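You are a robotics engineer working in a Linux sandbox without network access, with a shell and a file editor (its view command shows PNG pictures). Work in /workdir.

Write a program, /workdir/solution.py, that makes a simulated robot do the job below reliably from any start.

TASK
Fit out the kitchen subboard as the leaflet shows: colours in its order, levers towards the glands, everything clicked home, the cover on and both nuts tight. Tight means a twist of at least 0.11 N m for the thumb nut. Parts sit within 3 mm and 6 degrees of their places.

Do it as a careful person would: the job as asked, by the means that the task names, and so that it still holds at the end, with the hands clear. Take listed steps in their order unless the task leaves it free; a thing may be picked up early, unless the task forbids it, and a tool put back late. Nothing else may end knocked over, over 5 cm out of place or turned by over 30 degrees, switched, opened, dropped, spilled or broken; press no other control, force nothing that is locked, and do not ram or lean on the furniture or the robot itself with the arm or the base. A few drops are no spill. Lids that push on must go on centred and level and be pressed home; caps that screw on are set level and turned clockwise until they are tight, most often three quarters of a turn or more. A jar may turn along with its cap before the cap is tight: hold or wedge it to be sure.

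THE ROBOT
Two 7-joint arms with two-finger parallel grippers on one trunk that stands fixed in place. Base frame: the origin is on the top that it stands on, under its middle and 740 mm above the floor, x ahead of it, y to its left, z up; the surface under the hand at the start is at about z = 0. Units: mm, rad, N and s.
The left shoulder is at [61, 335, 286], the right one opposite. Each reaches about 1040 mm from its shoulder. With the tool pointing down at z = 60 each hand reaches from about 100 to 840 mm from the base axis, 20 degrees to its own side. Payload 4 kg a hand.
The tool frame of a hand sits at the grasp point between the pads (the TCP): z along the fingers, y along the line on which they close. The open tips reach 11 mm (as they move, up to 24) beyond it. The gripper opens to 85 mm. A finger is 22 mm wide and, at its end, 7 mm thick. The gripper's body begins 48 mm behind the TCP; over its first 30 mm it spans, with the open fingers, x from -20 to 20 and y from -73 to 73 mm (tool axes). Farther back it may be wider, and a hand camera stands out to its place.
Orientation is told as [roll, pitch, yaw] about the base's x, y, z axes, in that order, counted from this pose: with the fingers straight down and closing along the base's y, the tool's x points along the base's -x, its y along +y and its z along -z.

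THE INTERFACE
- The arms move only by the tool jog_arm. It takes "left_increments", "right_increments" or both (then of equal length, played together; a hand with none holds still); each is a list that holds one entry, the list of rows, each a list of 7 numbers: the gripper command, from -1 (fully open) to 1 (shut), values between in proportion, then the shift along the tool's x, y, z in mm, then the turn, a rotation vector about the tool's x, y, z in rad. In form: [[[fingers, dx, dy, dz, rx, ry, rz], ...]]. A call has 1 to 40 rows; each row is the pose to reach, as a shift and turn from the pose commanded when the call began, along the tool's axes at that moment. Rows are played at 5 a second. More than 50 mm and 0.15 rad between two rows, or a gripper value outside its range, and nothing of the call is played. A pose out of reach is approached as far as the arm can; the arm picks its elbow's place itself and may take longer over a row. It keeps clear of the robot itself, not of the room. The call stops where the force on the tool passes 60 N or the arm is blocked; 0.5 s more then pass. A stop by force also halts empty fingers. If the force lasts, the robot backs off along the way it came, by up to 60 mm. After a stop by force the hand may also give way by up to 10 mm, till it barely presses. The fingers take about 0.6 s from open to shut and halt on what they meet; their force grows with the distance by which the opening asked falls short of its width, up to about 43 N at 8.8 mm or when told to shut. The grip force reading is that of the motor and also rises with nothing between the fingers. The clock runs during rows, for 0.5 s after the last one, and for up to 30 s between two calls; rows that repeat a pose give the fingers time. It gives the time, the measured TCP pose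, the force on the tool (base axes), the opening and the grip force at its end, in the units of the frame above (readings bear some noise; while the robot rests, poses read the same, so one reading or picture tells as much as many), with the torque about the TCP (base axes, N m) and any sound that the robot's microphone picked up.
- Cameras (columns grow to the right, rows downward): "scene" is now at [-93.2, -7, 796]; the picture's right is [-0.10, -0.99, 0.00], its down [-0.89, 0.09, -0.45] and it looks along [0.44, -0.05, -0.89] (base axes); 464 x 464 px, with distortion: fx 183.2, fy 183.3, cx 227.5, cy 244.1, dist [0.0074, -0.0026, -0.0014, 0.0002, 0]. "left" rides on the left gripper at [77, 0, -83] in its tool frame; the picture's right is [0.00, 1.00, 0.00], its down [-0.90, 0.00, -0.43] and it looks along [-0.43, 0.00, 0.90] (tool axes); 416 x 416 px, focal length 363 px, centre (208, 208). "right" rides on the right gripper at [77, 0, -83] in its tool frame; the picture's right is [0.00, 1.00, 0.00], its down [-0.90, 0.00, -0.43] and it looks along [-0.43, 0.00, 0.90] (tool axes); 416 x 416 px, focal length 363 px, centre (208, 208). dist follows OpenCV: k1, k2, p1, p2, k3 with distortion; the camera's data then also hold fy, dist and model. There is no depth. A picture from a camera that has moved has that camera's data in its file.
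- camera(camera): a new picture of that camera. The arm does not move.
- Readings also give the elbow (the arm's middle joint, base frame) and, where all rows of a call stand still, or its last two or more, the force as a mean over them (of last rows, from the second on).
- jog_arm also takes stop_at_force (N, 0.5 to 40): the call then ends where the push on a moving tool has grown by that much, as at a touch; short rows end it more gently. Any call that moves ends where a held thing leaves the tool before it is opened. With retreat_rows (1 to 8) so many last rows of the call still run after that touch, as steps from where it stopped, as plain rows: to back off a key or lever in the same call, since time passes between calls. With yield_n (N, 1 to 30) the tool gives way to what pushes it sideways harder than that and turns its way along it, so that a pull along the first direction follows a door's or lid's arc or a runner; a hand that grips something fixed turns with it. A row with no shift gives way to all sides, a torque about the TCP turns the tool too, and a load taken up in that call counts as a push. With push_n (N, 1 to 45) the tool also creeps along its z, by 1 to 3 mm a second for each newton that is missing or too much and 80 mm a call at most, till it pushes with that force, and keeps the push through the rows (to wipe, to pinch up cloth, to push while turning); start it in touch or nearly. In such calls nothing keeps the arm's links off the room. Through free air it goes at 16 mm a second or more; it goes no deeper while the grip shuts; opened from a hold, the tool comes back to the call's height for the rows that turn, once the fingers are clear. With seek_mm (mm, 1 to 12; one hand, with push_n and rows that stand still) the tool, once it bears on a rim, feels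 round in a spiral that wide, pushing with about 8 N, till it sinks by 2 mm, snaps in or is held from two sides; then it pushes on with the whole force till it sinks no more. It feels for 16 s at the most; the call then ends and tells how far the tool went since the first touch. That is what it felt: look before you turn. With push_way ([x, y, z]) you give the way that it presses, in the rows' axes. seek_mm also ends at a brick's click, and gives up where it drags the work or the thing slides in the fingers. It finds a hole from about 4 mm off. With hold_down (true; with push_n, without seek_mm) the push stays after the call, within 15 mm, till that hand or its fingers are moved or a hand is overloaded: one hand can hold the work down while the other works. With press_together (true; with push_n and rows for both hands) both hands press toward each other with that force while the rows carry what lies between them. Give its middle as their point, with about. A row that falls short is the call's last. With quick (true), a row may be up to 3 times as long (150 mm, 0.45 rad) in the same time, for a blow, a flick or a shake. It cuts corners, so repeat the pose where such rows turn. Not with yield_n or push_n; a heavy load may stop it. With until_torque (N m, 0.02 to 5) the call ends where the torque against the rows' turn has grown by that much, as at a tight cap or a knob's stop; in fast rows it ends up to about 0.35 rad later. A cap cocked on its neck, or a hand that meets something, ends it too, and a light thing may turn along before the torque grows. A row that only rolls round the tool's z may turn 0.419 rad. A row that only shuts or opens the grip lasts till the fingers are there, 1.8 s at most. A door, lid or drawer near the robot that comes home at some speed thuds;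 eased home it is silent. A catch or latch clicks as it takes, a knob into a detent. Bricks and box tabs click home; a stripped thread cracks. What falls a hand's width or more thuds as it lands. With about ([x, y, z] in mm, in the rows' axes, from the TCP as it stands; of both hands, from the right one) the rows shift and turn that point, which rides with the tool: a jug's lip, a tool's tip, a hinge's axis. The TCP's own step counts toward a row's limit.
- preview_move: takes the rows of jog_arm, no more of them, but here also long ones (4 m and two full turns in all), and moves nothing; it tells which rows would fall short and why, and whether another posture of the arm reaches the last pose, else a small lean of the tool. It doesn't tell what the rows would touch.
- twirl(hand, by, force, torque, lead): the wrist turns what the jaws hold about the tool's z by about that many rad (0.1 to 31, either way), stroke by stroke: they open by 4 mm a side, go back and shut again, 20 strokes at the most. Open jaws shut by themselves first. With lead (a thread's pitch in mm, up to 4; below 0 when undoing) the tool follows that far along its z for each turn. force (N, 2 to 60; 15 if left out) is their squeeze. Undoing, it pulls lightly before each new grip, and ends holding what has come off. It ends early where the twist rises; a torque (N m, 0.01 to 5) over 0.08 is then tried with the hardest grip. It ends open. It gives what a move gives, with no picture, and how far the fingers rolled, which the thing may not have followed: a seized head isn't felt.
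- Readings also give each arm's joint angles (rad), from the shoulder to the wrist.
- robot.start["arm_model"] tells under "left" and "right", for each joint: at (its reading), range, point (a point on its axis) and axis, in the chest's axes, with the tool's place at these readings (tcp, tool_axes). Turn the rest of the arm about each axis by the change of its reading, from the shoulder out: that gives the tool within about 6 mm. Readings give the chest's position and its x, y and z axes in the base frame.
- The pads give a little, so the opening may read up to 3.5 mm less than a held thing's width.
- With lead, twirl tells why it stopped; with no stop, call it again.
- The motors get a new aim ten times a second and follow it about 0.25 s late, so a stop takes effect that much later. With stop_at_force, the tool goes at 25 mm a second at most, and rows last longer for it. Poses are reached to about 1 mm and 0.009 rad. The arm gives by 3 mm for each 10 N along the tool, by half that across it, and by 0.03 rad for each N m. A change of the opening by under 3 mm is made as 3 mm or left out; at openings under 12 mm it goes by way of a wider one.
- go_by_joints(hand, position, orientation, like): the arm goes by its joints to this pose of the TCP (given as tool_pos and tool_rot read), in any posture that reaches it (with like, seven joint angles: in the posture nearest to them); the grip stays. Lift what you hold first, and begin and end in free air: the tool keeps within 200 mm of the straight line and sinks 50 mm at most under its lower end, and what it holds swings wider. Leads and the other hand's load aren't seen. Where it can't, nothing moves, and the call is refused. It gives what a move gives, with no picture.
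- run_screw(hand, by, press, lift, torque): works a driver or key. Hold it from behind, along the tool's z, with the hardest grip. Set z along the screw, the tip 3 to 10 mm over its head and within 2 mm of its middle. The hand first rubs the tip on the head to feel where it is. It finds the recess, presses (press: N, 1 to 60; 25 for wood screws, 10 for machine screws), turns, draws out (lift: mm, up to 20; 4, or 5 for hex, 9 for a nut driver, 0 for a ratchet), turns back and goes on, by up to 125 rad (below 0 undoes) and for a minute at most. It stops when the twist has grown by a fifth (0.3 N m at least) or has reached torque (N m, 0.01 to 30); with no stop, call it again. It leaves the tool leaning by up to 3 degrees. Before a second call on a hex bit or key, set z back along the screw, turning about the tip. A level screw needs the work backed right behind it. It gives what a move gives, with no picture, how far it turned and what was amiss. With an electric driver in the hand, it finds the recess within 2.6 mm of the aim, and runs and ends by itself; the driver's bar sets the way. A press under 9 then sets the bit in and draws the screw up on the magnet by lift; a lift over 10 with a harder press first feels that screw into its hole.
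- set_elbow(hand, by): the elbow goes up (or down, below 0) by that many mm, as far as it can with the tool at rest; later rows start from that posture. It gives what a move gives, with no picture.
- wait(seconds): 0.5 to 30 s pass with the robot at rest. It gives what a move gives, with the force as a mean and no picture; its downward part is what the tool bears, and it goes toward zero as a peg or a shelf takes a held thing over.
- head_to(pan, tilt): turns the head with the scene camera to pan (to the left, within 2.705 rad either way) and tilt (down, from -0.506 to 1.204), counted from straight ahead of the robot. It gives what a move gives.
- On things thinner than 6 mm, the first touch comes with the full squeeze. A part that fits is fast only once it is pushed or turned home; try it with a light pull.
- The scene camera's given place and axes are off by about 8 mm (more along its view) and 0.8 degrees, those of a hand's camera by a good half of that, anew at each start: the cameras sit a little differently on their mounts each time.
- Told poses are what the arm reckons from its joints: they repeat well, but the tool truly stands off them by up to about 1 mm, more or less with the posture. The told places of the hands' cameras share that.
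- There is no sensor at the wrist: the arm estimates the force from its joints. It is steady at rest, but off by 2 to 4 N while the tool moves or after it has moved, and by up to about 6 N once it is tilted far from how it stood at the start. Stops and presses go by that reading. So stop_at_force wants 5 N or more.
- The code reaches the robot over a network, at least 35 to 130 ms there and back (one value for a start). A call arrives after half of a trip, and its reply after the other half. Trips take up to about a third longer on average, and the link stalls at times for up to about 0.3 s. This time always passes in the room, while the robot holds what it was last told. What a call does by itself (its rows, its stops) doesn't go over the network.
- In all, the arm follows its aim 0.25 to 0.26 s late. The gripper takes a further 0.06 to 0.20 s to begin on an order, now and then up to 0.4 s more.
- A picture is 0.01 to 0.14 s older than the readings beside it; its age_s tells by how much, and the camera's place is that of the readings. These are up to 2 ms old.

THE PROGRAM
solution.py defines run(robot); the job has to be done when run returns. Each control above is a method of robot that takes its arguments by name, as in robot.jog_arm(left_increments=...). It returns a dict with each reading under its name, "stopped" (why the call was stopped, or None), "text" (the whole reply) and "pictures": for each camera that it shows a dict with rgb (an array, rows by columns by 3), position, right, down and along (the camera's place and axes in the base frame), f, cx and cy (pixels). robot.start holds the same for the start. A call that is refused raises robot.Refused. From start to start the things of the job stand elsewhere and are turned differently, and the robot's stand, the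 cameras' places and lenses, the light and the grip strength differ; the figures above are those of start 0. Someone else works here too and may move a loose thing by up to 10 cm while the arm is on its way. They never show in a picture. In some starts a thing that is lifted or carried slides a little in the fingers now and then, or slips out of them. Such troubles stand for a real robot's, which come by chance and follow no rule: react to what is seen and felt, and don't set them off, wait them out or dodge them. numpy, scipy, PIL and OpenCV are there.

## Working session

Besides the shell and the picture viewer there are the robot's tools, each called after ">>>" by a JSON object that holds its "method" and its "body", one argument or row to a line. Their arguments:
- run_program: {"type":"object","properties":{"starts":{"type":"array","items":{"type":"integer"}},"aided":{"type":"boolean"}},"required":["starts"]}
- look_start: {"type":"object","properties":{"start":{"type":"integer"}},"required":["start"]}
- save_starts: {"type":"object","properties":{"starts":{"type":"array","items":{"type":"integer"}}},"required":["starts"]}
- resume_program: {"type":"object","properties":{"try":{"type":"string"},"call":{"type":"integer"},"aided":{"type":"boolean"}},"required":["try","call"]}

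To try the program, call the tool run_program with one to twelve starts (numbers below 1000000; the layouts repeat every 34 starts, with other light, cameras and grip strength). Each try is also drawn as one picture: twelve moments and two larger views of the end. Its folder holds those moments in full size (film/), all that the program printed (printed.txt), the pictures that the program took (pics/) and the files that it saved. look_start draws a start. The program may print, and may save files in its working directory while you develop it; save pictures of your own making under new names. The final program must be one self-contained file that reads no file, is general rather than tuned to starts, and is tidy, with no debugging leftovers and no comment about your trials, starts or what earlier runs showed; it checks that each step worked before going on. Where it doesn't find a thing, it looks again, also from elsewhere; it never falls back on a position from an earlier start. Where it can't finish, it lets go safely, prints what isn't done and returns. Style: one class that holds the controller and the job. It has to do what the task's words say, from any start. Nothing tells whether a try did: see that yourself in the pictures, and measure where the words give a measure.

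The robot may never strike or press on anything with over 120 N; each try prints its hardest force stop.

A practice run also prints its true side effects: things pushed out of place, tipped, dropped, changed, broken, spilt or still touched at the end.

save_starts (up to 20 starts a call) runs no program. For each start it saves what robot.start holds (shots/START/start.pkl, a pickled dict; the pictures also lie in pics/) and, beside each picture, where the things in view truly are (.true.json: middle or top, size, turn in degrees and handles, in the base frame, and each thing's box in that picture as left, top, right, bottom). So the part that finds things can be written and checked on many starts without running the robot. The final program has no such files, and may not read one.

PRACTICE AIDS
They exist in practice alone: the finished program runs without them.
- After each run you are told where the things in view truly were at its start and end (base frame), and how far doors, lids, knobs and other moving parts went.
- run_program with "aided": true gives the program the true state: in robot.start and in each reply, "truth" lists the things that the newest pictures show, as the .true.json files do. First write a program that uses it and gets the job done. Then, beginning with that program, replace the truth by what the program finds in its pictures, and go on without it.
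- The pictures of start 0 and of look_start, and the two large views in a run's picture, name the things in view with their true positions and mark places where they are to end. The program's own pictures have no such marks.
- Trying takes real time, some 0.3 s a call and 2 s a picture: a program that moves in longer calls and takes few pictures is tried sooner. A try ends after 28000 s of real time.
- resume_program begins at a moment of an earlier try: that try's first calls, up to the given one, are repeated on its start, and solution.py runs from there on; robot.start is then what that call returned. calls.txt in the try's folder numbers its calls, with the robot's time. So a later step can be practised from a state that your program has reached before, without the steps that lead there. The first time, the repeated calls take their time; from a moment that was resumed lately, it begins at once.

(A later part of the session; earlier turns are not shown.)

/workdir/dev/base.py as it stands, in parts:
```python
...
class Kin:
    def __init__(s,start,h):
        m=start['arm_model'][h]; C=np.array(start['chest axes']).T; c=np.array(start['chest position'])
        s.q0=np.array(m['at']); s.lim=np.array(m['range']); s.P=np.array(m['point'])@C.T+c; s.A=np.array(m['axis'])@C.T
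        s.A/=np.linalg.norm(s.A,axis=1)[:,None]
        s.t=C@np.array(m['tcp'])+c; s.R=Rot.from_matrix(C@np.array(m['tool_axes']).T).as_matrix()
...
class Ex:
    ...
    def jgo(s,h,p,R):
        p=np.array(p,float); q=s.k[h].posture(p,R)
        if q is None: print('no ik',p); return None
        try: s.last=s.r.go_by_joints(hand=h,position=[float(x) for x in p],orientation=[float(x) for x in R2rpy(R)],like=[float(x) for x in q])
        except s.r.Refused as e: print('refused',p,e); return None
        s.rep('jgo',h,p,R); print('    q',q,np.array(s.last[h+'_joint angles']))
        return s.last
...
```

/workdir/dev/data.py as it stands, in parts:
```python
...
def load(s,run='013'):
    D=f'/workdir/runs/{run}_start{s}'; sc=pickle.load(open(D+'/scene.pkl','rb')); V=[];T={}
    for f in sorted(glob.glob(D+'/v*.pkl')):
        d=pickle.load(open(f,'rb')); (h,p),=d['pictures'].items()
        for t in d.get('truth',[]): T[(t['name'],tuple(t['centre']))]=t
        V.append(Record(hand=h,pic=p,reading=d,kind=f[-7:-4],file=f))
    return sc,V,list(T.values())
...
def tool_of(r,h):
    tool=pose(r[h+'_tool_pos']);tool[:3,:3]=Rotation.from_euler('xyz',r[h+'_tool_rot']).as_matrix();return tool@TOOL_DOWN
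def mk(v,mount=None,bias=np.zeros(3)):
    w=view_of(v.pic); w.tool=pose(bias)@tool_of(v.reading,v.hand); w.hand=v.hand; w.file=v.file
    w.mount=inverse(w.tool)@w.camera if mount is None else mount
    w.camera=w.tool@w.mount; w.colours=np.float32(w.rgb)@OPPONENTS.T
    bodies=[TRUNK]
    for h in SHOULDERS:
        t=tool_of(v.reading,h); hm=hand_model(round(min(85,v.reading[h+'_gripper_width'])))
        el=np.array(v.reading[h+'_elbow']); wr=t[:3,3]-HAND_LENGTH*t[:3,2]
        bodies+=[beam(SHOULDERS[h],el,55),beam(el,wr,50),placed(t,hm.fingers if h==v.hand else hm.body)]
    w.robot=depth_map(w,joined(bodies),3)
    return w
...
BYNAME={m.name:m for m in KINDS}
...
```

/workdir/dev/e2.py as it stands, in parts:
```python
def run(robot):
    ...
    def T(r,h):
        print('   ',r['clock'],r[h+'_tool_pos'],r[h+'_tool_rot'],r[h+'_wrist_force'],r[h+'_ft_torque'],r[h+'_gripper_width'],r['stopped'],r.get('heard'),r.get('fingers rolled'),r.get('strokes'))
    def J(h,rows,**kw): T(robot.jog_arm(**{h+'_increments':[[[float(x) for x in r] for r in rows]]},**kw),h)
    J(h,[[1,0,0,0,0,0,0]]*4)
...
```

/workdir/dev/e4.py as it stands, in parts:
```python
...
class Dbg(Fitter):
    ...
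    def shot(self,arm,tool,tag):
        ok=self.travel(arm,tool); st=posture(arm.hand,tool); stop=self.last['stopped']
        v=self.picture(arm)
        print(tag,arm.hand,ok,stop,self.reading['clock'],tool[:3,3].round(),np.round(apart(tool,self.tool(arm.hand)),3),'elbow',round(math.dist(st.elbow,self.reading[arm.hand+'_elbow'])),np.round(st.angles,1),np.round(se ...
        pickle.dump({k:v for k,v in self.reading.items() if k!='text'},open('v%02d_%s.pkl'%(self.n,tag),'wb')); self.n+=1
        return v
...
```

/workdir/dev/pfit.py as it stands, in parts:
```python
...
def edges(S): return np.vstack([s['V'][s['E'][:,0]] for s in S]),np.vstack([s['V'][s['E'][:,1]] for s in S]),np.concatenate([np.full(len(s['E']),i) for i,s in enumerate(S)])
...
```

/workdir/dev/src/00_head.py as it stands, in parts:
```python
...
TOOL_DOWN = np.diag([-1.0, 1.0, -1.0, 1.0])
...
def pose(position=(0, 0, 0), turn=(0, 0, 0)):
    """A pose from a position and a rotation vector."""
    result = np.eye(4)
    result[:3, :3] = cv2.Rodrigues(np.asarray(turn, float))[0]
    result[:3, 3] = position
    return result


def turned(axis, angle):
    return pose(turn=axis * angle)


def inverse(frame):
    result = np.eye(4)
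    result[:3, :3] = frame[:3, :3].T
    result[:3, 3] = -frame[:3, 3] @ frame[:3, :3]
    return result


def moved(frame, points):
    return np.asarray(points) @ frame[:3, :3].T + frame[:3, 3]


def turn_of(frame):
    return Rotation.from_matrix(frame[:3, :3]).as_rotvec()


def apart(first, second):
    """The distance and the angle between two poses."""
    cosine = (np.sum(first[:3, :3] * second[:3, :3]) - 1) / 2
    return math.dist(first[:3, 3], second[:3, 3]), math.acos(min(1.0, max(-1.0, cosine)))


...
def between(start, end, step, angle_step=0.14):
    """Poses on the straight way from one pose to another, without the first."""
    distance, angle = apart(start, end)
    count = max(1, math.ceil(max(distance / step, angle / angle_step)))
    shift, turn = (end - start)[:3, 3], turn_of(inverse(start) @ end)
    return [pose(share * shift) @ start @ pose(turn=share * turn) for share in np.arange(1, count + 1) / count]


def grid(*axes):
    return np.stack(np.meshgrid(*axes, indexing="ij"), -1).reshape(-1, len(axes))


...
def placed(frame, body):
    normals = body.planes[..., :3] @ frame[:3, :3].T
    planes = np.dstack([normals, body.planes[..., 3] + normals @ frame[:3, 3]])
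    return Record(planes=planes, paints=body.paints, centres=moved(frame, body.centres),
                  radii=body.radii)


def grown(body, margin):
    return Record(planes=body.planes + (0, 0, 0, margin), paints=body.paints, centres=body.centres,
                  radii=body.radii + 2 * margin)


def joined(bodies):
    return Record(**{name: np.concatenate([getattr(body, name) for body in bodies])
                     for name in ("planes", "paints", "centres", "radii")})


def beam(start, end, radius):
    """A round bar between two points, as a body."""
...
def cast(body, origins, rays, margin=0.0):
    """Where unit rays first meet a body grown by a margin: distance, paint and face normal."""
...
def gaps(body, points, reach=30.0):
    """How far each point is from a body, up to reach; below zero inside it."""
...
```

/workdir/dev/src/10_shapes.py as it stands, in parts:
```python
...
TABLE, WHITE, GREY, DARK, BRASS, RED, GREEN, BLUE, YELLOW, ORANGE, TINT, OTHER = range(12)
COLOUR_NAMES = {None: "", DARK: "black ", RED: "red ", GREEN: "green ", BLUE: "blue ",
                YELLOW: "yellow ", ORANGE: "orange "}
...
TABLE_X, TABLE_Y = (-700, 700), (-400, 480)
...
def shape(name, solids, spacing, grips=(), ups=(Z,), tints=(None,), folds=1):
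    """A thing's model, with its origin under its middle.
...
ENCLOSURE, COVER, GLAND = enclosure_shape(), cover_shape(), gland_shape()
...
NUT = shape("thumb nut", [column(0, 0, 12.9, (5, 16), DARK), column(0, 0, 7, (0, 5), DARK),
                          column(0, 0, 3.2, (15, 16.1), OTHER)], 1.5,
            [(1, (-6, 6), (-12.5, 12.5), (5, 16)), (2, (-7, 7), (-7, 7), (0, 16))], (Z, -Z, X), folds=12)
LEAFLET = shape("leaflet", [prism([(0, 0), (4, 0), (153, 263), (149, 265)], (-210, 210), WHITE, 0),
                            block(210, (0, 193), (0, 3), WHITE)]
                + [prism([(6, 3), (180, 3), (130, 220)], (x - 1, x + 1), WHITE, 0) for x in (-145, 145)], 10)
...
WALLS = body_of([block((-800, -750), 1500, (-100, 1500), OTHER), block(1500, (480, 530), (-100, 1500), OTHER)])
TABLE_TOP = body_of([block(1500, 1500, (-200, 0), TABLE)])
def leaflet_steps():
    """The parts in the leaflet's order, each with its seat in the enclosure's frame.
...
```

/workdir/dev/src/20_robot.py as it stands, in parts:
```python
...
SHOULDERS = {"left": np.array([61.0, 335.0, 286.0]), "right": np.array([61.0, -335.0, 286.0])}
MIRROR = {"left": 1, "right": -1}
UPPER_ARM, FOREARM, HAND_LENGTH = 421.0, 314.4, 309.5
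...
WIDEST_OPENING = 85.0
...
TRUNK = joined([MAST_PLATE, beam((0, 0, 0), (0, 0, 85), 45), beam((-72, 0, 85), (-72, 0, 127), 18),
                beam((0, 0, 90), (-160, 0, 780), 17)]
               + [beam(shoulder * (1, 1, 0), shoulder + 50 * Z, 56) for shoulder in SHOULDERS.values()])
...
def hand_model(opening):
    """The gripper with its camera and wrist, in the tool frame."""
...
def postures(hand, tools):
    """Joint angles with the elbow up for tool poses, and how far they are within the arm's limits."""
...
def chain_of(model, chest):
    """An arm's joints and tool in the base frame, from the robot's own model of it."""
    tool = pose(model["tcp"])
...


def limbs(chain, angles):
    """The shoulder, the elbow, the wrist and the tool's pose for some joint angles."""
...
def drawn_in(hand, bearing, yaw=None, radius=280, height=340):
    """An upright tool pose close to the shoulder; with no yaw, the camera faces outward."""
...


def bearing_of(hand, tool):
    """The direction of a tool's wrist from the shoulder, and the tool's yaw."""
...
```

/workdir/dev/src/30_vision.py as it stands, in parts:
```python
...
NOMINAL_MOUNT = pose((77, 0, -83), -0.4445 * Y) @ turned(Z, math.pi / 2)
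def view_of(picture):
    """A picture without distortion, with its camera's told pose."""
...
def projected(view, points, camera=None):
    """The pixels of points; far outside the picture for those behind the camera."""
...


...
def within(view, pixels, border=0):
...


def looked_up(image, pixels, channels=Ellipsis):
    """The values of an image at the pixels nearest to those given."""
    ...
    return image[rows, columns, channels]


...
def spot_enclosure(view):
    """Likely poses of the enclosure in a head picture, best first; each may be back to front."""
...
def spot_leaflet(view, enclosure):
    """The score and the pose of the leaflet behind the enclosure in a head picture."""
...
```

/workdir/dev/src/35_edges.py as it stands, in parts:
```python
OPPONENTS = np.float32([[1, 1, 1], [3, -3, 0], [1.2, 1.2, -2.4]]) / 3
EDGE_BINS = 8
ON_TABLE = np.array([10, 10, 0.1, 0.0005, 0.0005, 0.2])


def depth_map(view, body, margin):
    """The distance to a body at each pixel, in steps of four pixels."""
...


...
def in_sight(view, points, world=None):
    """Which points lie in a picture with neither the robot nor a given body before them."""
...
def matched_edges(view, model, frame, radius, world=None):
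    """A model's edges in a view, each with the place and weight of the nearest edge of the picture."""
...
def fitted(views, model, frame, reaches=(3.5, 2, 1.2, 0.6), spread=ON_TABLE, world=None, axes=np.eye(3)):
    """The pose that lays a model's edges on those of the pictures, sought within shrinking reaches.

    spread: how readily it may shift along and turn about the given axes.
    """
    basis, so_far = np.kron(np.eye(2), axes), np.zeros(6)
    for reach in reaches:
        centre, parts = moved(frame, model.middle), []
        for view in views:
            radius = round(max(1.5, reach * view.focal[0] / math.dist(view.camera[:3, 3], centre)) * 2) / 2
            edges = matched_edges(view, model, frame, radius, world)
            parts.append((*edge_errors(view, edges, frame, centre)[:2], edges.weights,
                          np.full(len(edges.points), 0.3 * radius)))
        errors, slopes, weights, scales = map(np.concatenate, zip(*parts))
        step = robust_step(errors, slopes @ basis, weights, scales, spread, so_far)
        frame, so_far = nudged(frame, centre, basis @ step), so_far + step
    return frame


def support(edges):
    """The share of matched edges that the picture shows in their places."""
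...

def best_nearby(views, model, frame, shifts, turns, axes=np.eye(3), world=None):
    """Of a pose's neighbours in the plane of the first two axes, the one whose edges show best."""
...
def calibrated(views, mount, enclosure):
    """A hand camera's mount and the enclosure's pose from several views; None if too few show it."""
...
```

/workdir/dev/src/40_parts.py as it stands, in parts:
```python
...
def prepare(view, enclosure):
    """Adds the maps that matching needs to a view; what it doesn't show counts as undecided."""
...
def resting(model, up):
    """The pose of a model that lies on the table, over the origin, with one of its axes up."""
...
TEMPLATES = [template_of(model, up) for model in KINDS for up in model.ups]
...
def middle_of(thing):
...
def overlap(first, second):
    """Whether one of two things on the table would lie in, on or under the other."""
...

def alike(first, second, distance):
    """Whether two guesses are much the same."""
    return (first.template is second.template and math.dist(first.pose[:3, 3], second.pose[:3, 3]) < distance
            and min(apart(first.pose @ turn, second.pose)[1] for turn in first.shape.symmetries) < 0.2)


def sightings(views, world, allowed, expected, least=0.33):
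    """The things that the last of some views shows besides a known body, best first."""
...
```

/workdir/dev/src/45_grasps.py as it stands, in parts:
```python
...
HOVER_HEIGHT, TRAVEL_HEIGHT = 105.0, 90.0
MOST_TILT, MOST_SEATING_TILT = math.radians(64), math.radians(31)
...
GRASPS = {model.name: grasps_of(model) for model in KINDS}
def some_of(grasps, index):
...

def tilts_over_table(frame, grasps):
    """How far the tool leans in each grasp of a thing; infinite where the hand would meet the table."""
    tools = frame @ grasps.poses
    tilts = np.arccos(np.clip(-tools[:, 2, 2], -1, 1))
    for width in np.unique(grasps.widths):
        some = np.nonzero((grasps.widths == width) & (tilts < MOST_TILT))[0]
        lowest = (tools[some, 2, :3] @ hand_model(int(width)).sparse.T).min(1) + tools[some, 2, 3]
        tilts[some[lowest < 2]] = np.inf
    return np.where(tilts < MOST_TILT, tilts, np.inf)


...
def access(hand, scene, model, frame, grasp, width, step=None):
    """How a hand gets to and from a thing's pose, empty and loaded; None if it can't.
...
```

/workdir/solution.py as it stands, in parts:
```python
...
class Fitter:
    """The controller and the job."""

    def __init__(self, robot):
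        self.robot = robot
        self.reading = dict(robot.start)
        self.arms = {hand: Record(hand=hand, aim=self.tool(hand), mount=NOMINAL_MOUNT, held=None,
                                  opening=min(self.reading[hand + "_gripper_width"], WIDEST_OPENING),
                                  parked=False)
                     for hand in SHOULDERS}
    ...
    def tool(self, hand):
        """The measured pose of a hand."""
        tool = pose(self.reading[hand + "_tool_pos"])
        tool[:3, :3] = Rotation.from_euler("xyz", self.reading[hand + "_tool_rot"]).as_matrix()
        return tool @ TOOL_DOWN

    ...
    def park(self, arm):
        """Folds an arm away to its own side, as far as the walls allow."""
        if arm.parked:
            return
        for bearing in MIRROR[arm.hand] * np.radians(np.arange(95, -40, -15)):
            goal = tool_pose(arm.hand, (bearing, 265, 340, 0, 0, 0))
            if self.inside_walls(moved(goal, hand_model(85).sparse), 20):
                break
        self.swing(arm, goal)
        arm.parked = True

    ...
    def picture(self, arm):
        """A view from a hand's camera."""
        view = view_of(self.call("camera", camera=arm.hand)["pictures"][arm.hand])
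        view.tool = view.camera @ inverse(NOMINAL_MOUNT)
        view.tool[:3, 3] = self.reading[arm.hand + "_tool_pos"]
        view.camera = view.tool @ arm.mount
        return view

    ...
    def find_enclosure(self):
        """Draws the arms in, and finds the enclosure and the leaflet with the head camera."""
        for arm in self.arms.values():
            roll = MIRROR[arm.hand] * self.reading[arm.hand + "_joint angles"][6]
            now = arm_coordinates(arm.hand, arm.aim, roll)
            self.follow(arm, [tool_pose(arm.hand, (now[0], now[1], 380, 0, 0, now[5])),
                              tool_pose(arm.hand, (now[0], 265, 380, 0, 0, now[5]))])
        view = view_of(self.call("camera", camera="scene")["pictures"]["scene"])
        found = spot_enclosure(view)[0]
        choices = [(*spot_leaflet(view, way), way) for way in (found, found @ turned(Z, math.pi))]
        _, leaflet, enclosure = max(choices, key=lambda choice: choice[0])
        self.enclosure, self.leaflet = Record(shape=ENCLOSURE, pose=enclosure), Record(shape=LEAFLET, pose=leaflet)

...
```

```bash
cd /workdir/dev; cat > src/50_job.py <<'E'
# ------------------------------------------------------------------------------------------- job

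def require(condition, trouble):
    """Ends the attempt at hand unless something holds."""
    if not condition:
        raise RuntimeError(trouble)


def name_of(thing):
    return COLOUR_NAMES[thing.tint] + thing.shape.name


class Fitter:
    """The controller and the job."""

    def __init__(self, robot):
        self.robot = robot
        self.reading = dict(robot.start)
        chest = pose(self.reading["chest position"])
        chest[:3, :3] = np.transpose(self.reading["chest axes"])
        self.arms = [Record(hand=hand, chain=chain_of(self.reading["arm_model"][hand], chest), aim=self.tool(hand),
                            mount=None, opening=WIDEST_OPENING, held=None, exit=[], parked=False, setbacks=[])
                     for hand in SHOULDERS]
        self.enclosure = self.leaflet = self.cells = self.outlooks = None
        self.steps = leaflet_steps()
        self.seated, self.loose, self.last_seen = [], [], []

    # ---- readings and short moves

    def call(self, control, **arguments):
        reply = getattr(self.robot, control)(**arguments)
        self.reading.update(reply, heard=reply.get("heard") or "")
        return reply

    def tool(self, hand):
        """The measured pose of a hand."""
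        tool = pose(self.reading[hand + "_tool_pos"])
        tool[:3, :3] = Rotation.from_euler("xyz", self.reading[hand + "_tool_rot"]).as_matrix()
        return tool @ TOOL_DOWN

    def check_load(self, arm):
        """Ends the attempt if what a hand held has slipped out."""
        if arm.held and self.reading[arm.hand + "_gripper_width"] < arm.held.width - 5:
            self.last_seen.append(self.tool(arm.hand)[:3, 3])
            name, arm.held = name_of(arm.held), None
            raise RuntimeError(f"the {name} slipped out")

    def follow(self, arm, poses, rest=1, **options):
        """Moves a hand straight through poses. Returns whether it got to the last one without a stop."""
        rows = [row for leg in zip([arm.aim] + poses, poses) for row in between(*leg, 30)] + poses[-1:] * rest
        steps = [inverse(arm.aim) @ row for row in rows[:40]]
        grip = 1 - 2 * arm.opening / WIDEST_OPENING
        increments = [[grip, *step[:3, 3].tolist(), *turn_of(step).tolist()] for step in steps]
        stopped = self.call("jog_arm", **{arm.hand + "_increments": [increments]}, **options)["stopped"]
        arm.aim, arm.parked = self.tool(arm.hand), False
        distance, angle = apart(poses[-1], arm.aim)
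        if not stopped and distance < 1.8 and angle < 0.016:
            error = inverse(poses[-1]) @ arm.aim
            arm.aim = poses[-1] @ pose(0.3 * error[:3, 3], 0.3 * turn_of(error))
        self.check_load(arm)
        return not stopped and distance < 4 and angle < 0.04

    def set_opening(self, arm, opening):
        if opening != arm.opening:
            arm.opening = min(opening, WIDEST_OPENING)
            self.follow(arm, [arm.aim])

    def creep(self, arm, poses):
        """Moves a hand through poses near other things, and ends the attempt where it is held up."""
        arrived = self.follow(arm, poses, stop_at_force=10)
        if not arrived and math.dist(arm.aim[:3, 3], poses[-1][:3, 3]) > 3:
            arm.setbacks.append(poses[-1])
            raise RuntimeError("the hand was held up on its way")

    def withdraw(self, arm):
        """Takes a hand back up from among the things on the table."""
        higher = [tool for tool in arm.exit if tool[2, 3] > arm.aim[2, 3] + 1]
        if higher:
            self.follow(arm, higher)
        arm.exit = []

    def settle(self, arm, frame):
        """Brings what a hand holds to a pose as exactly as the arm can."""
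        goal, corners = frame @ inverse(arm.held.pose), arm.held.shape.outline
        for _ in range(4):
            arm.aim = self.tool(arm.hand)
            errors = moved(arm.aim @ arm.held.pose, corners) - moved(frame, corners)
            if abs(errors[:, :2]).max() < 0.4:
                return
            self.follow(arm, [goal], stop_at_force=10)

    def press(self, arm, force, seconds, **options):
        """Presses straight down, then eases off again. Returns what was heard."""
        self.follow(arm, [arm.aim], rest=5 * seconds, push_n=force, push_way=(-arm.aim[2, :3]).tolist(), **options)
        heard = self.reading["heard"]
        for _ in range(3):
            left = self.reading[arm.hand + "_wrist_force"][2]
            if left > 6:
                self.follow(arm, [pose(0.35 * left * Z) @ arm.aim])
        return heard

    # ---- the room

    def body(self, things):
        """The robot's trunk, the enclosure with what is in it, the leaflet and some loose things."""
        things = [self.enclosure, self.leaflet] + self.seated + things
        return joined([TRUNK] + [placed(thing.pose, thing.shape.body) for thing in things])

    def scene(self, without=None):
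        """All that a hand must keep clear of, grown by margins, with points along its edges."""
        things = [(thing, 1.2) for thing in [self.enclosure] + self.seated] + [(self.leaflet, 12)]
        things += [(thing, 3) for thing in self.loose if thing is not without]
        bodies = [grown(placed(thing.pose, thing.shape.body), margin) for thing, margin in things]
        bodies += [grown(TRUNK, 8), grown(TABLE_TOP, 1.5), grown(placed(self.enclosure.pose, WALLS), 20)]
        return Record(body=joined(bodies), rail=self.enclosure.pose[:3, 0],
                      points=np.vstack([moved(thing.pose, thing.shape.outline) for thing, _ in things]),
                      margins=np.concatenate([np.full(len(thing.shape.outline), margin) for thing, margin in things]))

    def arm_body(self, arm, whole=True):
        """An arm as it stands, with its whole hand or only the fingers."""
        tool, elbow = self.tool(arm.hand), self.reading[arm.hand + "_elbow"]
        hand = hand_model(round(min(self.reading[arm.hand + "_gripper_width"], WIDEST_OPENING)))
        return joined([beam(SHOULDERS[arm.hand], elbow, 55), beam(elbow, moved(tool, -HAND_LENGTH * Z), 50),
                       placed(tool, hand.body if whole else hand.fingers)])

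    def tall_things(self):
        return joined([TRUNK, placed(self.leaflet.pose, LEAFLET.body), placed(self.enclosure.pose, WALLS)])

    def on_free_table(self, points):
        """Which points lie over the table, beside the enclosure and the leaflet."""
        x, y, _ = moved(inverse(self.enclosure.pose), points).T
        across, back, _ = moved(inverse(self.leaflet.pose), points).T
        inside = (TABLE_X[0] < x) & (x < TABLE_X[1]) & (TABLE_Y[0] < y) & (y < TABLE_Y[1] - 10)
        return inside & ((abs(x) > 140) | (abs(y) > 90)) & ((abs(across) > 210) | (back < 0) | (back > 193))

    # ---- long moves

    def leeway(self, arm, angles, world):
        """How much room an arm and its load have to spare at some joint angles."""
        shoulder, elbow, wrist, tool = limbs(arm.chain, angles)
        points = hand_model(round(arm.held.width if arm.held else arm.opening)).sparse
        if arm.held:
            points = np.vstack([points, moved(arm.held.pose, arm.held.shape.outline)])
        points = moved(tool, points)
        upper_arm, forearm = np.linspace(shoulder, elbow, 10), np.linspace(elbow, wrist, 8)
        to_own_arm = np.linalg.norm(points[::4, None] - upper_arm[:7], axis=2).min()
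        to_links = gaps(world, np.vstack([upper_arm[3:], forearm]), 90).min()
        return min(points[:, 2].min() - TRAVEL_HEIGHT, gaps(world, points).min() - 15, to_links - 58, to_own_arm - 75)

    def route(self, arm, goal):
        """Joint angles that lead an arm to a pose, with nothing in the way from each to the next."""
        world = joined([self.tall_things()] + [self.arm_body(other) for other in self.arms if other is not arm])
        start, end = np.array(self.reading[arm.hand + "_joint angles"]), postures(arm.hand, goal[None])[0][0]
        least = min(self.leeway(arm, start, world), self.leeway(arm, end, world), 0) - 3
        stations = []
        for tool in (arm.aim, goal):
            bearing, yaw = bearing_of(arm.hand, tool)
            tools = [pose(lift * Z) @ tool for lift in (50, 120, 220)]
            tools += [drawn_in(arm.hand, bearing, turn, radius, height) for turn in (yaw, None)
                      for radius, height in ((280, 340), (420, 200), (400, 380))]
            angles, ease = postures(arm.hand, np.array(tools))
            stations.append([[]] + [[row] for row in angles[ease > 0]])
        routes = [np.array([start, *first, *second, end]) for first, second in itertools.product(*stations)]

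        @lru_cache(None)
        def is_clear(first, second):
            count = math.ceil(abs(np.subtract(first, second)).max() / 0.06) + 1
            return all(self.leeway(arm, row, world) > least for row in np.linspace(first, second, count))

        for route in sorted(routes, key=lambda rows: (abs(np.diff(rows, axis=0)).max(1) + 0.3).sum()):
            if all(is_clear(tuple(first), tuple(second)) for first, second in zip(route, route[1:])):
                return route
        arm.setbacks.append(goal)
        raise RuntimeError("no clear way for the arm was found")

    def swing(self, arm, goal):
        """Takes a hand through free air to a pose, by its joints."""
        route, stations = self.route(arm, goal), []
        for first, second in zip(route, route[1:]):
            count = max(1, math.ceil(max(abs(second - first)[:2].max(), abs(second - first)[4] / 1.5) / 1.2))
            stations += list(np.linspace(first, second, count + 1)[1:])
        tools = [limbs(arm.chain, angles)[3] for angles in stations[:-1]] + [goal]
        arm.parked = False
        for angles, tool in zip(stations, tools):
            orientation = Rotation.from_matrix((tool @ TOOL_DOWN)[:3, :3]).as_euler("xyz")
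            try:
                self.call("go_by_joints", hand=arm.hand, position=tool[:3, 3].tolist(),
                          orientation=orientation.tolist(), like=angles.tolist())
            except self.robot.Refused:
                break
            finally:
                arm.aim = self.tool(arm.hand)
            self.check_load(arm)
            if self.reading["stopped"]:
                break
        if apart(goal, arm.aim)[0] > 5 or apart(goal, arm.aim)[1] > 0.05:
            arm.setbacks.append(goal)
            raise RuntimeError("the arm didn't get where it should")

    def travel(self, arm, goal):
        """Takes a hand to a pose, with the other arm out of the way."""
        for other in self.arms:
            if other is not arm:
                self.park(other)
        self.swing(arm, goal)

    def park(self, arm):
        """Folds an arm away to its own side, as far as the walls allow."""
        if not arm.parked:
            goals = [drawn_in(arm.hand, MIRROR[arm.hand] * angle) for angle in np.radians(np.arange(95, -40, -15))]
            room = [gaps(self.tall_things(), moved(goal, hand_model(85).sparse), 35).min() for goal in goals]
            self.swing(arm, goals[int(np.argmax(room))])
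            arm.parked = True

    def seconds_to(self, arm, angles):
        """About how long an arm takes to get to each of some postures."""
        changes = abs(angles - self.reading[arm.hand + "_joint angles"]).max(1)
        return 6 + changes / 0.35 + 15 * arm.parked

    # ---- looking

    def picture(self, arm):
        """A view from a hand's camera."""
        view = view_of(self.call("camera", camera=arm.hand)["pictures"][arm.hand])
        view.tool = self.tool(arm.hand)
        if arm.mount is None:
            arm.mount, arm.lens = inverse(view.tool) @ view.camera, view
        view.camera = view.tool @ arm.mount
        view.colours = np.float32(view.rgb) @ OPPONENTS.T
        view.robot = depth_map(view, joined([TRUNK] + [self.arm_body(other, other is not arm) for other in self.arms]), 3)
        return view

    def viewpoints(self, arm, points, distances, slants, turns):
        """Tool poses from which a hand's camera has one of some points in the middle of its picture."""
        tools, world = [], self.tall_things()
        for point, distance, slant, turn in itertools.product(points, distances, slants, range(turns)):
            tool = turned(Z, turn * math.tau / turns) @ turned(Y, 0.4445 - slant) @ TOOL_DOWN
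            camera = tool @ NOMINAL_MOUNT
            tools.append(pose(point - distance * camera[:3, 2] - camera[:3, 3]) @ tool)
        tools = np.array(tools)
        hands = ((tool, moved(tool, hand_model(85).sparse)) for tool in tools[postures(arm.hand, tools)[1] > 10])
        return [tool for tool, hand in hands if hand[:, 2].min() > HOVER_HEIGHT and gaps(world, hand).min() > 25]

    def look_from(self, arm, tool):
        """A view from a tool pose; None if the arm can't get there."""
        try:
            self.set_opening(arm, WIDEST_OPENING)
            self.travel(arm, tool)
        except RuntimeError:
            return None
        return self.picture(arm)

    def find_enclosure(self):
        """Draws the arms in, and finds the enclosure and the leaflet with the head camera."""
        for arm in self.arms:
            goal = drawn_in(arm.hand, *bearing_of(arm.hand, arm.aim), height=380)
            self.follow(arm, [pose((380 - arm.aim[2, 3]) * Z) @ arm.aim, goal])
        view = view_of(self.call("camera", camera="scene")["pictures"]["scene"])
        found = spot_enclosure(view)[0]
        choices = [(*spot_leaflet(view, way), way) for way in (found, found @ turned(Z, math.pi))]
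        _, leaflet, enclosure = max(choices, key=lambda choice: choice[0])
        self.enclosure, self.leaflet = Record(shape=ENCLOSURE, pose=enclosure), Record(shape=LEAFLET, pose=leaflet)

    def calibrate(self, arm):
        """Finds a hand camera's true mount and the enclosure's pose from views that differ much."""
        middle = moved(self.enclosure.pose, 20 * Z)
        tools = np.array(self.viewpoints(arm, [middle], (270, 370), (-0.25, 0, 0.25, 0.45, 0.7), 16))
        cameras = tools @ NOMINAL_MOUNT
        tools = tools[cast(self.tall_things(), cameras[:, :3, 3], cameras[:, :3, 2], 25)[0] > 380]
        traits = np.c_[tools[:, :3, 0], 1.6 * tools[:, :3, 2], tools[:, 2, 3] / 200]
        chosen, views = [tools[:, 2, 2].argmin()], []
        for count in (7, 11, 16):
            while len(chosen) < count:
                chosen.append(np.linalg.norm(traits[:, None] - traits[chosen], axis=2).min(1).argmax())
            left = list(tools[chosen[len(views):]])
            while left:
                nearest = self.seconds_to(arm, postures(arm.hand, np.array(left))[0]).argmin()
                views.append(self.look_from(arm, left.pop(nearest)))
            usable = [view for view in views if view]
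            first = calibrated(usable, arm.mount, self.enclosure.pose)
            if second := first and calibrated(usable, *first):
                arm.mount, self.enclosure.pose = second
                return usable
        raise RuntimeError("the enclosure wasn't found")

    def survey(self):
        """Finds the enclosure, the leaflet and the parts."""
        self.find_enclosure()
        views = [view for arm in self.arms for view in self.calibrate(arm)]
        near = [view for view in views if in_sight(view, moved(self.leaflet.pose, LEAFLET.outline)).mean() > 0.12]
        if near:
            frame = best_nearby(near, LEAFLET, self.leaflet.pose, np.arange(-24, 25, 2), np.radians(np.arange(-4, 4.1, 0.5)))
            self.leaflet.pose = fitted(near, LEAFLET, frame, (6, 4, 2))
        cells = moved(self.enclosure.pose, grid(np.arange(-660, 661, 40), np.arange(-380, 441, 40), [15]))
        self.cells = cells[self.on_free_table(cells)]
        self.outlooks = [self.outlooks_of(arm) for arm in self.arms]
        for count in range(len(views)):
            self.take_stock(views[:count + 1])
        self.explore(self.steps, 40, views)

    def covered(self, view, world):
        """Which cells of the table a view shows well."""
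        rays = view.camera[:3, 3] - self.cells
        steep = rays[:, 2] > 0.72 * np.linalg.norm(rays, axis=1)
        seen = steep & within(view, projected(view, self.cells), 25)
        seen[seen] = in_sight(view, self.cells[seen], world)
        return seen

    def outlooks_of(self, arm):
        """Poses from which a hand may look over the table, and the cells that each shows."""
        points = moved(self.enclosure.pose, grid(np.linspace(-560, 560, 9), np.linspace(-300, 340, 6), [0]))
        tools = np.array(self.viewpoints(arm, points, (330, 440), (0.05, 0.3, 0.55), 6))
        angles, world, cells = postures(arm.hand, tools)[0], grown(self.tall_things(), 6), []
        for tool, row in zip(tools, angles):
            shoulder, elbow, wrist, _ = limbs(arm.chain, row)
            own = [beam(shoulder, elbow, 60), beam(elbow, wrist, 55), placed(tool, hand_model(85).fingers)]
            view = Record(camera=tool @ arm.mount, focal=arm.lens.focal, centre=arm.lens.centre,
                          size=arm.lens.size, robot=np.full((1, 1), np.inf))
            cells.append(self.covered(view, joined([world] + own)))
        return Record(arm=arm, tools=tools, angles=angles, cells=np.array(cells, np.float32))

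    def take_stock(self, views, doubted=None):
        """Brings the map of loose things up to date with the last of some views.

        A thing that isn't found again stays unless the bare table shows in its place, or it is doubted.
        """
        view, fixed = views[-1], self.body([])
        prepare(view, self.enclosure.pose)
        expected, hidden = [], []
        for thing in self.loose:
            shown = in_sight(view, moved(thing.pose, thing.shape.outline), fixed).mean()
            (expected if thing is doubted or shown > 0.7 else hidden).append(thing)
        gone = [thing for thing in self.loose if is_gone(view, thing, self.body([]))]
        hidden = [thing for thing in hidden if not any(thing is other for other in gone)]
        found = sightings(views, self.body(hidden), self.on_free_table, expected)
        for thing in expected:
            again = [other for other in found if overlap(other, thing)]
            for other in again:
                if other.tint is None and other.shape is thing.shape:
                    other.tint = thing.tint
            if not again and (thing is doubted or any(thing is other for other in gone)):
                gone.append(thing)
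            elif not again:
                hidden.append(thing)
        self.last_seen += [middle_of(thing) for thing in gone]
        self.loose = hidden + found

    def candidates(self, step):
        """The loose things that may serve for a step, the surest first."""
        things = [thing for thing in self.loose if thing.shape is step.shape and thing.tint == step.tint]
        return sorted(things, key=lambda thing: -thing.score)

    def missing(self, steps):
        """Those of some steps for which no part is known."""
        names = [name_of(step) for step in steps]
        return [step for k, step in enumerate(steps) if len(self.candidates(step)) < names[:k + 1].count(names[k])]

    def explore(self, steps, most_views, views=()):
        """Looks round till the parts for some steps are known, first where things went missing."""
        views = list(views)
        distances = np.linalg.norm(self.cells - self.enclosure.pose[:3, 3], axis=1)
        chances = 0.1 + np.exp(-(distances / 600) ** 4)
        for place in self.last_seen:
            chances += 40 * np.exp(-(np.linalg.norm((self.cells - place)[:, :2], axis=1) / 110) ** 2)
        for view in views:
            chances[self.covered(view, self.body([]))] *= 0.25
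        appeal = [np.ones(len(outlook.tools)) for outlook in self.outlooks]
        for _ in range(most_views):
            if not self.missing(steps):
                break
            merits = [weights * (outlook.cells @ chances) / self.seconds_to(outlook.arm, outlook.angles)
                      for outlook, weights in zip(self.outlooks, appeal)]
            side = int(np.argmax([merit.max() for merit in merits]))
            outlook, tool = self.outlooks[side], self.outlooks[side].tools[merits[side].argmax()]
            appeal[side] *= 1 - np.exp(-((outlook.tools - tool)[:, :3] ** 2 @ (2, 2, 2, 1e-4)).sum(1))
            if view := self.look_from(outlook.arm, tool):
                views.append(view)
                self.take_stock(views)
                chances[self.covered(view, self.body([]))] *= 0.25
        self.last_seen = []

    def measure(self, arm):
        """Finds how a hand holds its load. Returns the view."""
        view, held = self.picture(arm), arm.held
        axes, frame = view.tool[:3, [2, 0, 1]], view.tool @ held.pose
        slid = best_nearby([view], held.shape, frame, np.arange(-12, 13), np.radians(np.arange(-15, 16, 1.5)), axes)
        fits = [fitted([view], held.shape, start, (2, 1.2, 0.6), IN_FINGERS, axes=axes) for start in (frame, slid)]
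        supports = [support(matched_edges(view, held.shape, fit, 2)) for fit in fits]
        held.pose = inverse(view.tool) @ fits[int(supports[1] > supports[0] + 0.08)]
        return view

    def enclosure_in(self, view, things):
        """The enclosure's pose as a close view shows it, which cancels the arm's own small errors."""
        bodies = [placed(thing.pose, thing.shape.body) for thing in self.seated + things]
        world = grown(joined(bodies), 1.5)
        return fitted([view], ENCLOSURE, self.enclosure.pose, (1.5, 1, 0.6), NEARLY_KNOWN, world)

    # ---- planning

    def efforts(self, arm, frames, grasps, tilt_cost):
        """The cost of each grasp of a thing at each of some poses, which all have the same side up."""
        tilts = tilts_over_table(frames[0], grasps)
        usable = np.nonzero(np.isfinite(tilts))[0]
        result = np.full((len(frames), len(tilts)), np.inf)
        if len(usable):
            tools = (frames[:, None] @ grasps.poses[usable]).reshape(-1, 4, 4)
            ease = postures(arm.hand, tools)[1]
            costs = np.where(ease > 0, 8 * np.exp(-abs(ease) / 15), np.inf)
            for tool in arm.setbacks:
                costs += 20 * np.exp(-((tools - tool)[:, :3] ** 2 @ (10, 10, 10, 1e-4)).sum(1))
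            result[:, usable] = costs.reshape(len(frames), -1) + tilt_cost * tilts[usable] ** 2
        return result

    def transfer(self, model, thing, arms, grasps, goals, goal_costs, step=None):
        """The best move that takes a thing, or what is in hand already, to one of some poses."""
        scene, options = self.scene(thing), []
        for number, arm in enumerate(arms):
            taking = grasps.costs + (self.efforts(arm, thing.pose[None], grasps, 14)[0] if thing else 0)
            usable = np.nonzero(np.isfinite(taking))[0]
            putting = self.efforts(arm, goals, some_of(grasps, usable), 40 if step else 14)
            totals = taking[usable] + goal_costs[:, None] + putting + 2 * arm.parked
            goal, index = np.nonzero(np.isfinite(totals))
            options += zip(totals[goal, index].tolist(), [number] * len(goal), goal.tolist(), usable[index].tolist())

        @lru_cache(None)
        def way(number, goal, index):
            frame, seating = (thing.pose, None) if goal is None else (goals[goal], step)
            return access(arms[number].hand, scene, model, frame, grasps.poses[index], grasps.widths[index], seating)

        moves = []
        for cost, number, goal, index in sorted(options):
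            if len(moves) > 7 or moves and cost > moves[0].cost or way.cache_info().misses > 5000:
                break
            take = way(number, None, index) if thing else None
            if (take or not thing) and (put := way(number, goal, index)):
                moves.append(Record(arm=arms[number], thing=thing, grasp=grasps.poses[index], take=take, put=put,
                                    width=grasps.widths[index], step=step,
                                    cost=cost + put.cost + (take.cost if take else 0)))
                moves.sort(key=lambda move: move.cost)
        return moves[0] if moves else None

    def seating(self, step, thing, arms):
        """The best move that takes a thing straight to a step's seat."""
        grasps = GRASPS[step.shape.name]
        usable = tilts_over_table(step.seat, grasps) < (0.06 if step.shape is NUT else MOST_SEATING_TILT)
        if step.shape is NUT:
            usable &= np.linalg.norm(grasps.poses[:, :2, 3], axis=1) < 1.5
        seats = self.enclosure.pose @ step.seat @ np.array(step.shape.symmetries)
        return self.transfer(step.shape, thing, arms, some_of(grasps, usable), seats, np.zeros(len(seats)), step)

    def open_spots(self, model, thing):
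        """Places on the table with room for a thing, and costs for those that are tight or awkward."""
        spots = moved(self.enclosure.pose, grid(np.arange(-500, 501, 40), np.arange(-340, 261, 40), [10]))
        world = joined([self.body([other for other in self.loose if other is not thing]), self.tall_things()])
        room = np.min([gaps(world, spots + height * Z, 300) for height in (-8, 20, 80)], 0) - model.radius
        tools = np.array([drawn_in(hand, 0) for hand in SHOULDERS])
        spans = np.linalg.norm((spots[:, None] - tools[:, :3, 3] + 280 * X)[..., :2], axis=2)
        costs = 20 * np.exp(-abs(room) / 25) + (((spans - 460) / 110) ** 2).sum(1)
        return spots[room > 8], costs[room > 8]

    def staging(self, model, thing, arms, grasps, step=None):
        """The best move that sets a thing down in the open: upright if it can, and handy for a step."""
        spots, spot_costs = self.open_spots(model, thing)
        every = GRASPS[model.name]
        for up in model.ups if len(spots) else ():
            turns = model.symmetries[::max(model.folds // 2, 1)] if up[2] == 0 else [np.eye(4)]
            rests = [turned(Z, k * math.tau / 10) @ resting(model, up) @ turn for k in range(10) for turn in turns]
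            goals = np.array([pose(spot * (1, 1, 0)) @ rest for spot in spots for rest in rests])
            costs = np.repeat(spot_costs, len(rests))
            if step and up is Z:
                onward = [(arm, self.seating(step, None, [arm])) for arm in self.arms]
                costs += np.min([self.efforts(arm, goals, only(move.grasp, move.width), 14)[:, 0] + move.cost
                                 for arm, move in onward if move] + [np.full(len(goals), 60)], 0)
            elif step:
                leaning = tilts_over_table(rests[0], every) ** 2 + tilts_over_table(np.eye(4), every) ** 2
                righting = some_of(every, np.argsort(every.costs + 14 * leaning)[:1])
                plain = np.repeat(goals[::len(turns)], len(turns), 0)
                costs += np.min([self.efforts(arm, plain, righting, 14)[:, 0] for arm in self.arms]
                                + [np.full(len(goals), 60)], 0)
            best = np.argsort(costs)[:160]
            if move := self.transfer(model, thing, arms, grasps, goals[best], costs[best]):
                return move
        return None

    def plan(self, step):
        """The next move for a step: to the seat, else to an open spot, else a neighbour out of the way."""
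        things = self.candidates(step)[:sum(name_of(other) == name_of(step) for other in self.steps)]
        require(things, f"no {name_of(step)} was found")
        if moves := [move for thing in things if (move := self.seating(step, thing, self.arms))]:
            return min(moves, key=lambda move: move.cost)
        others = [other for other in self.loose if not any(other is thing for thing in things)]
        others.sort(key=lambda other: math.dist(middle_of(other), middle_of(things[0])) - other.shape.radius)
        for thing, purpose in [(thing, step) for thing in things] + [(other, None) for other in others[:3]]:
            if move := self.staging(thing.shape, thing, self.arms, GRASPS[thing.shape.name], purpose):
                return move
        raise RuntimeError(f"no way to take hold of the {name_of(step)} was found")

    # ---- handling

    def pick(self, move):
        """Looks closely at a thing, takes hold of it and lifts it."""
        arm, known = move.arm, move.thing
        self.set_opening(arm, WIDEST_OPENING)
        self.travel(arm, move.take.empty[-1])
        self.take_stock([self.picture(arm)], known)
        matches = [(apart(thing.pose @ turn, known.pose), thing, thing.pose @ turn)
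                   for thing in self.candidates(known) for turn in known.shape.symmetries]
        matches = [(angle, thing, frame) for (distance, angle), thing, frame in matches if distance < 20 and angle < 0.3]
        require(matches, f"the {name_of(known)} wasn't where it had been")
        _, thing, frame = min(matches, key=lambda match: match[0])
        take = access(arm.hand, self.scene(thing), thing.shape, frame, move.grasp, move.width)
        require(take, f"the {name_of(thing)} couldn't be taken as planned")
        self.set_opening(arm, take.opening)
        arm.exit = take.empty
        self.creep(arm, take.empty[::-1])
        error = inverse(take.tool) @ self.tool(arm.hand)
        self.set_opening(arm, 0)
        if not -4.5 < self.reading[arm.hand + "_gripper_width"] - move.width < 2.5:
            self.set_opening(arm, take.opening)
            arm.setbacks.append(take.tool)
            raise RuntimeError(f"the fingers missed the {name_of(thing)}")
        grasp = move.grasp @ pose(error[:3, 3] * (1, 0, 1), turn_of(error) * Y)
        arm.held = Record(shape=thing.shape, tint=thing.tint, width=move.width, pose=inverse(grasp))
        self.loose = [other for other in self.loose if other is not thing]
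        arm.exit = take.loaded
        self.withdraw(arm)

    def release(self, arm, put):
        """Lets go of a thing and takes the hand away."""
        arm.held, arm.exit = None, put.empty
        self.set_opening(arm, put.opening)
        self.withdraw(arm)

    def lower(self, arm, frame, beyond):
        """Lowers a load towards a pose till it touches. Returns how far over that pose it then is."""
        self.follow(arm, [pose(-beyond * Z) @ frame @ inverse(arm.held.pose)], stop_at_force=7)
        return self.height_over(arm, frame)

    def height_over(self, arm, frame):
        return (self.tool(arm.hand) @ arm.held.pose - frame)[2, 3]

    def put_down(self, move):
        """Sets what a hand holds down on the table."""
        arm, held, frame = move.arm, move.arm.held, move.put.frame
        self.travel(arm, move.put.loaded[-1])
        self.measure(arm)
        put = access(arm.hand, self.scene(), held.shape, frame, inverse(held.pose), held.width)
        require(put, f"the {name_of(held)} has slid in the fingers")
        arm.exit = put.loaded
        self.creep(arm, put.loaded[::-1])
        if self.lower(arm, frame, 5) > 4:
            arm.setbacks.append(put.tool)
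            raise RuntimeError("something is in the way on the table")
        template = max((item for item in TEMPLATES if item.model is held.shape),
                       key=lambda item: max(item.frame[2, :3] @ (frame @ turn)[2, :3] for turn in held.shape.symmetries))
        frame = max((frame @ turn for turn in held.shape.symmetries), key=lambda way: way[2, :3] @ template.frame[2, :3])
        self.loose.append(Record(shape=held.shape, tint=held.tint, pose=frame, template=template, score=1.0))
        self.release(arm, put)

    def line_up(self, arm, step, frame):
        """Measures a load and the enclosure from where the hand is. Returns the access to the seat."""
        view, held = self.measure(arm), arm.held
        enclosure = self.enclosure_in(view, [Record(shape=held.shape, pose=view.tool @ held.pose)])
        put = access(arm.hand, grown_less(self.scene()), held.shape, frame, inverse(held.pose), held.width, step)
        require(put, f"the {name_of(held)} has slid in the fingers")
        return put, enclosure @ inverse(self.enclosure.pose) @ frame

    def insert(self, move):
        """Takes what a hand holds to its seat and home."""
        arm, step, held = move.arm, move.step, move.arm.held
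        self.travel(arm, move.put.loaded[-1])
        put, seat = self.line_up(arm, step, move.put.frame)
        arm.exit = put.loaded[1:]
        entry = pose(step.aside * self.enclosure.pose[:3, 0] + step.entry * Z) @ seat @ inverse(held.pose)
        self.creep(arm, [pose((arm.aim - entry)[2, 3] * Z) @ entry, entry])
        put, seat = self.line_up(arm, step, move.put.frame)
        self.settle(arm, pose(step.entry * Z + min(step.aside, 0.4) * self.enclosure.pose[:3, 0]) @ seat)
        arm.exit = [pose(step.entry * Z) @ put.tool] + put.loaded[1:]
        if self.lower(arm, seat, 2) > step.early + 1.5:
            self.press(arm, min(step.force, 20), 2, seek_mm=3)
            require(self.height_over(arm, seat) < step.early + 1.5, f"the {name_of(step)} didn't go in")
        if step.shape is NUT:
            self.tighten(arm, seat)
        else:
            heard = self.press(arm, step.force, 4)
            require(heard or self.height_over(arm, seat) < 1.5, f"the {name_of(step)} didn't go home")
        self.release(arm, put)
        self.seated.append(Record(shape=step.shape, tint=step.tint, pose=move.put.frame))
        self.steps.pop(0)

    def tighten(self, arm, seat):
        """Turns a nut that sits on its stud down till it is tight."""
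        arm.held = None
        for _ in range(8):
            reply = self.call("twirl", hand=arm.hand, by=31, force=15, torque=0.3, lead=1.0)
            arm.aim, arm.opening = self.tool(arm.hand), self.reading[arm.hand + "_gripper_width"]
            if reply["stopped"]:
                break

    def recover(self):
        """Gets the hands back up and empty after an attempt has failed."""
        for arm, _ in itertools.product(self.arms, range(4)):
            try:
                self.withdraw(arm)
                if held := arm.held:
                    move = self.staging(held.shape, None, [arm], only(inverse(held.pose), held.width), self.steps[0])
                    require(move, "no room to set a part down was found")
                    self.put_down(move)
            except RuntimeError:
                continue

    # ---- the job

    def attempt(self, step):
        """Makes one move for a step."""
        if self.last_seen:
            self.explore(self.steps, 8)
        self.explore([step], 40)
        move = self.plan(step)
        self.pick(move)
        if move.step:
            self.insert(move)
        else:
            self.put_down(move)

    def fit(self, step):
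        """Works at a step till it is done."""
        for _ in range(14):
            try:
                self.attempt(step)
            except RuntimeError as trouble:
                self.note(trouble)
                self.recover()
            if not self.steps or self.steps[0] is not step:
                return
        raise RuntimeError(f"the {name_of(step)} couldn't be fitted")

    def note(self, trouble):
        print(f"Trying again: {trouble}.")

    def run(self):
        try:
            self.survey()
            while self.steps:
                self.fit(self.steps[0])
            for arm in self.arms:
                self.park(arm)
        except RuntimeError as trouble:
            print(f"Stopped: {trouble}. Not done: {', '.join(map(name_of, self.steps))}.")


def run(robot):
    Fitter(robot).run()
E
python - <<'E'
p='src/45_grasps.py'; s=open(p).read()
s=s.replace('''def tilts_over_table(''','''def only(grasp, width):
    return Record(poses=grasp[None], widths=np.array([width]), costs=np.zeros(1))


def tilts_over_table(''')
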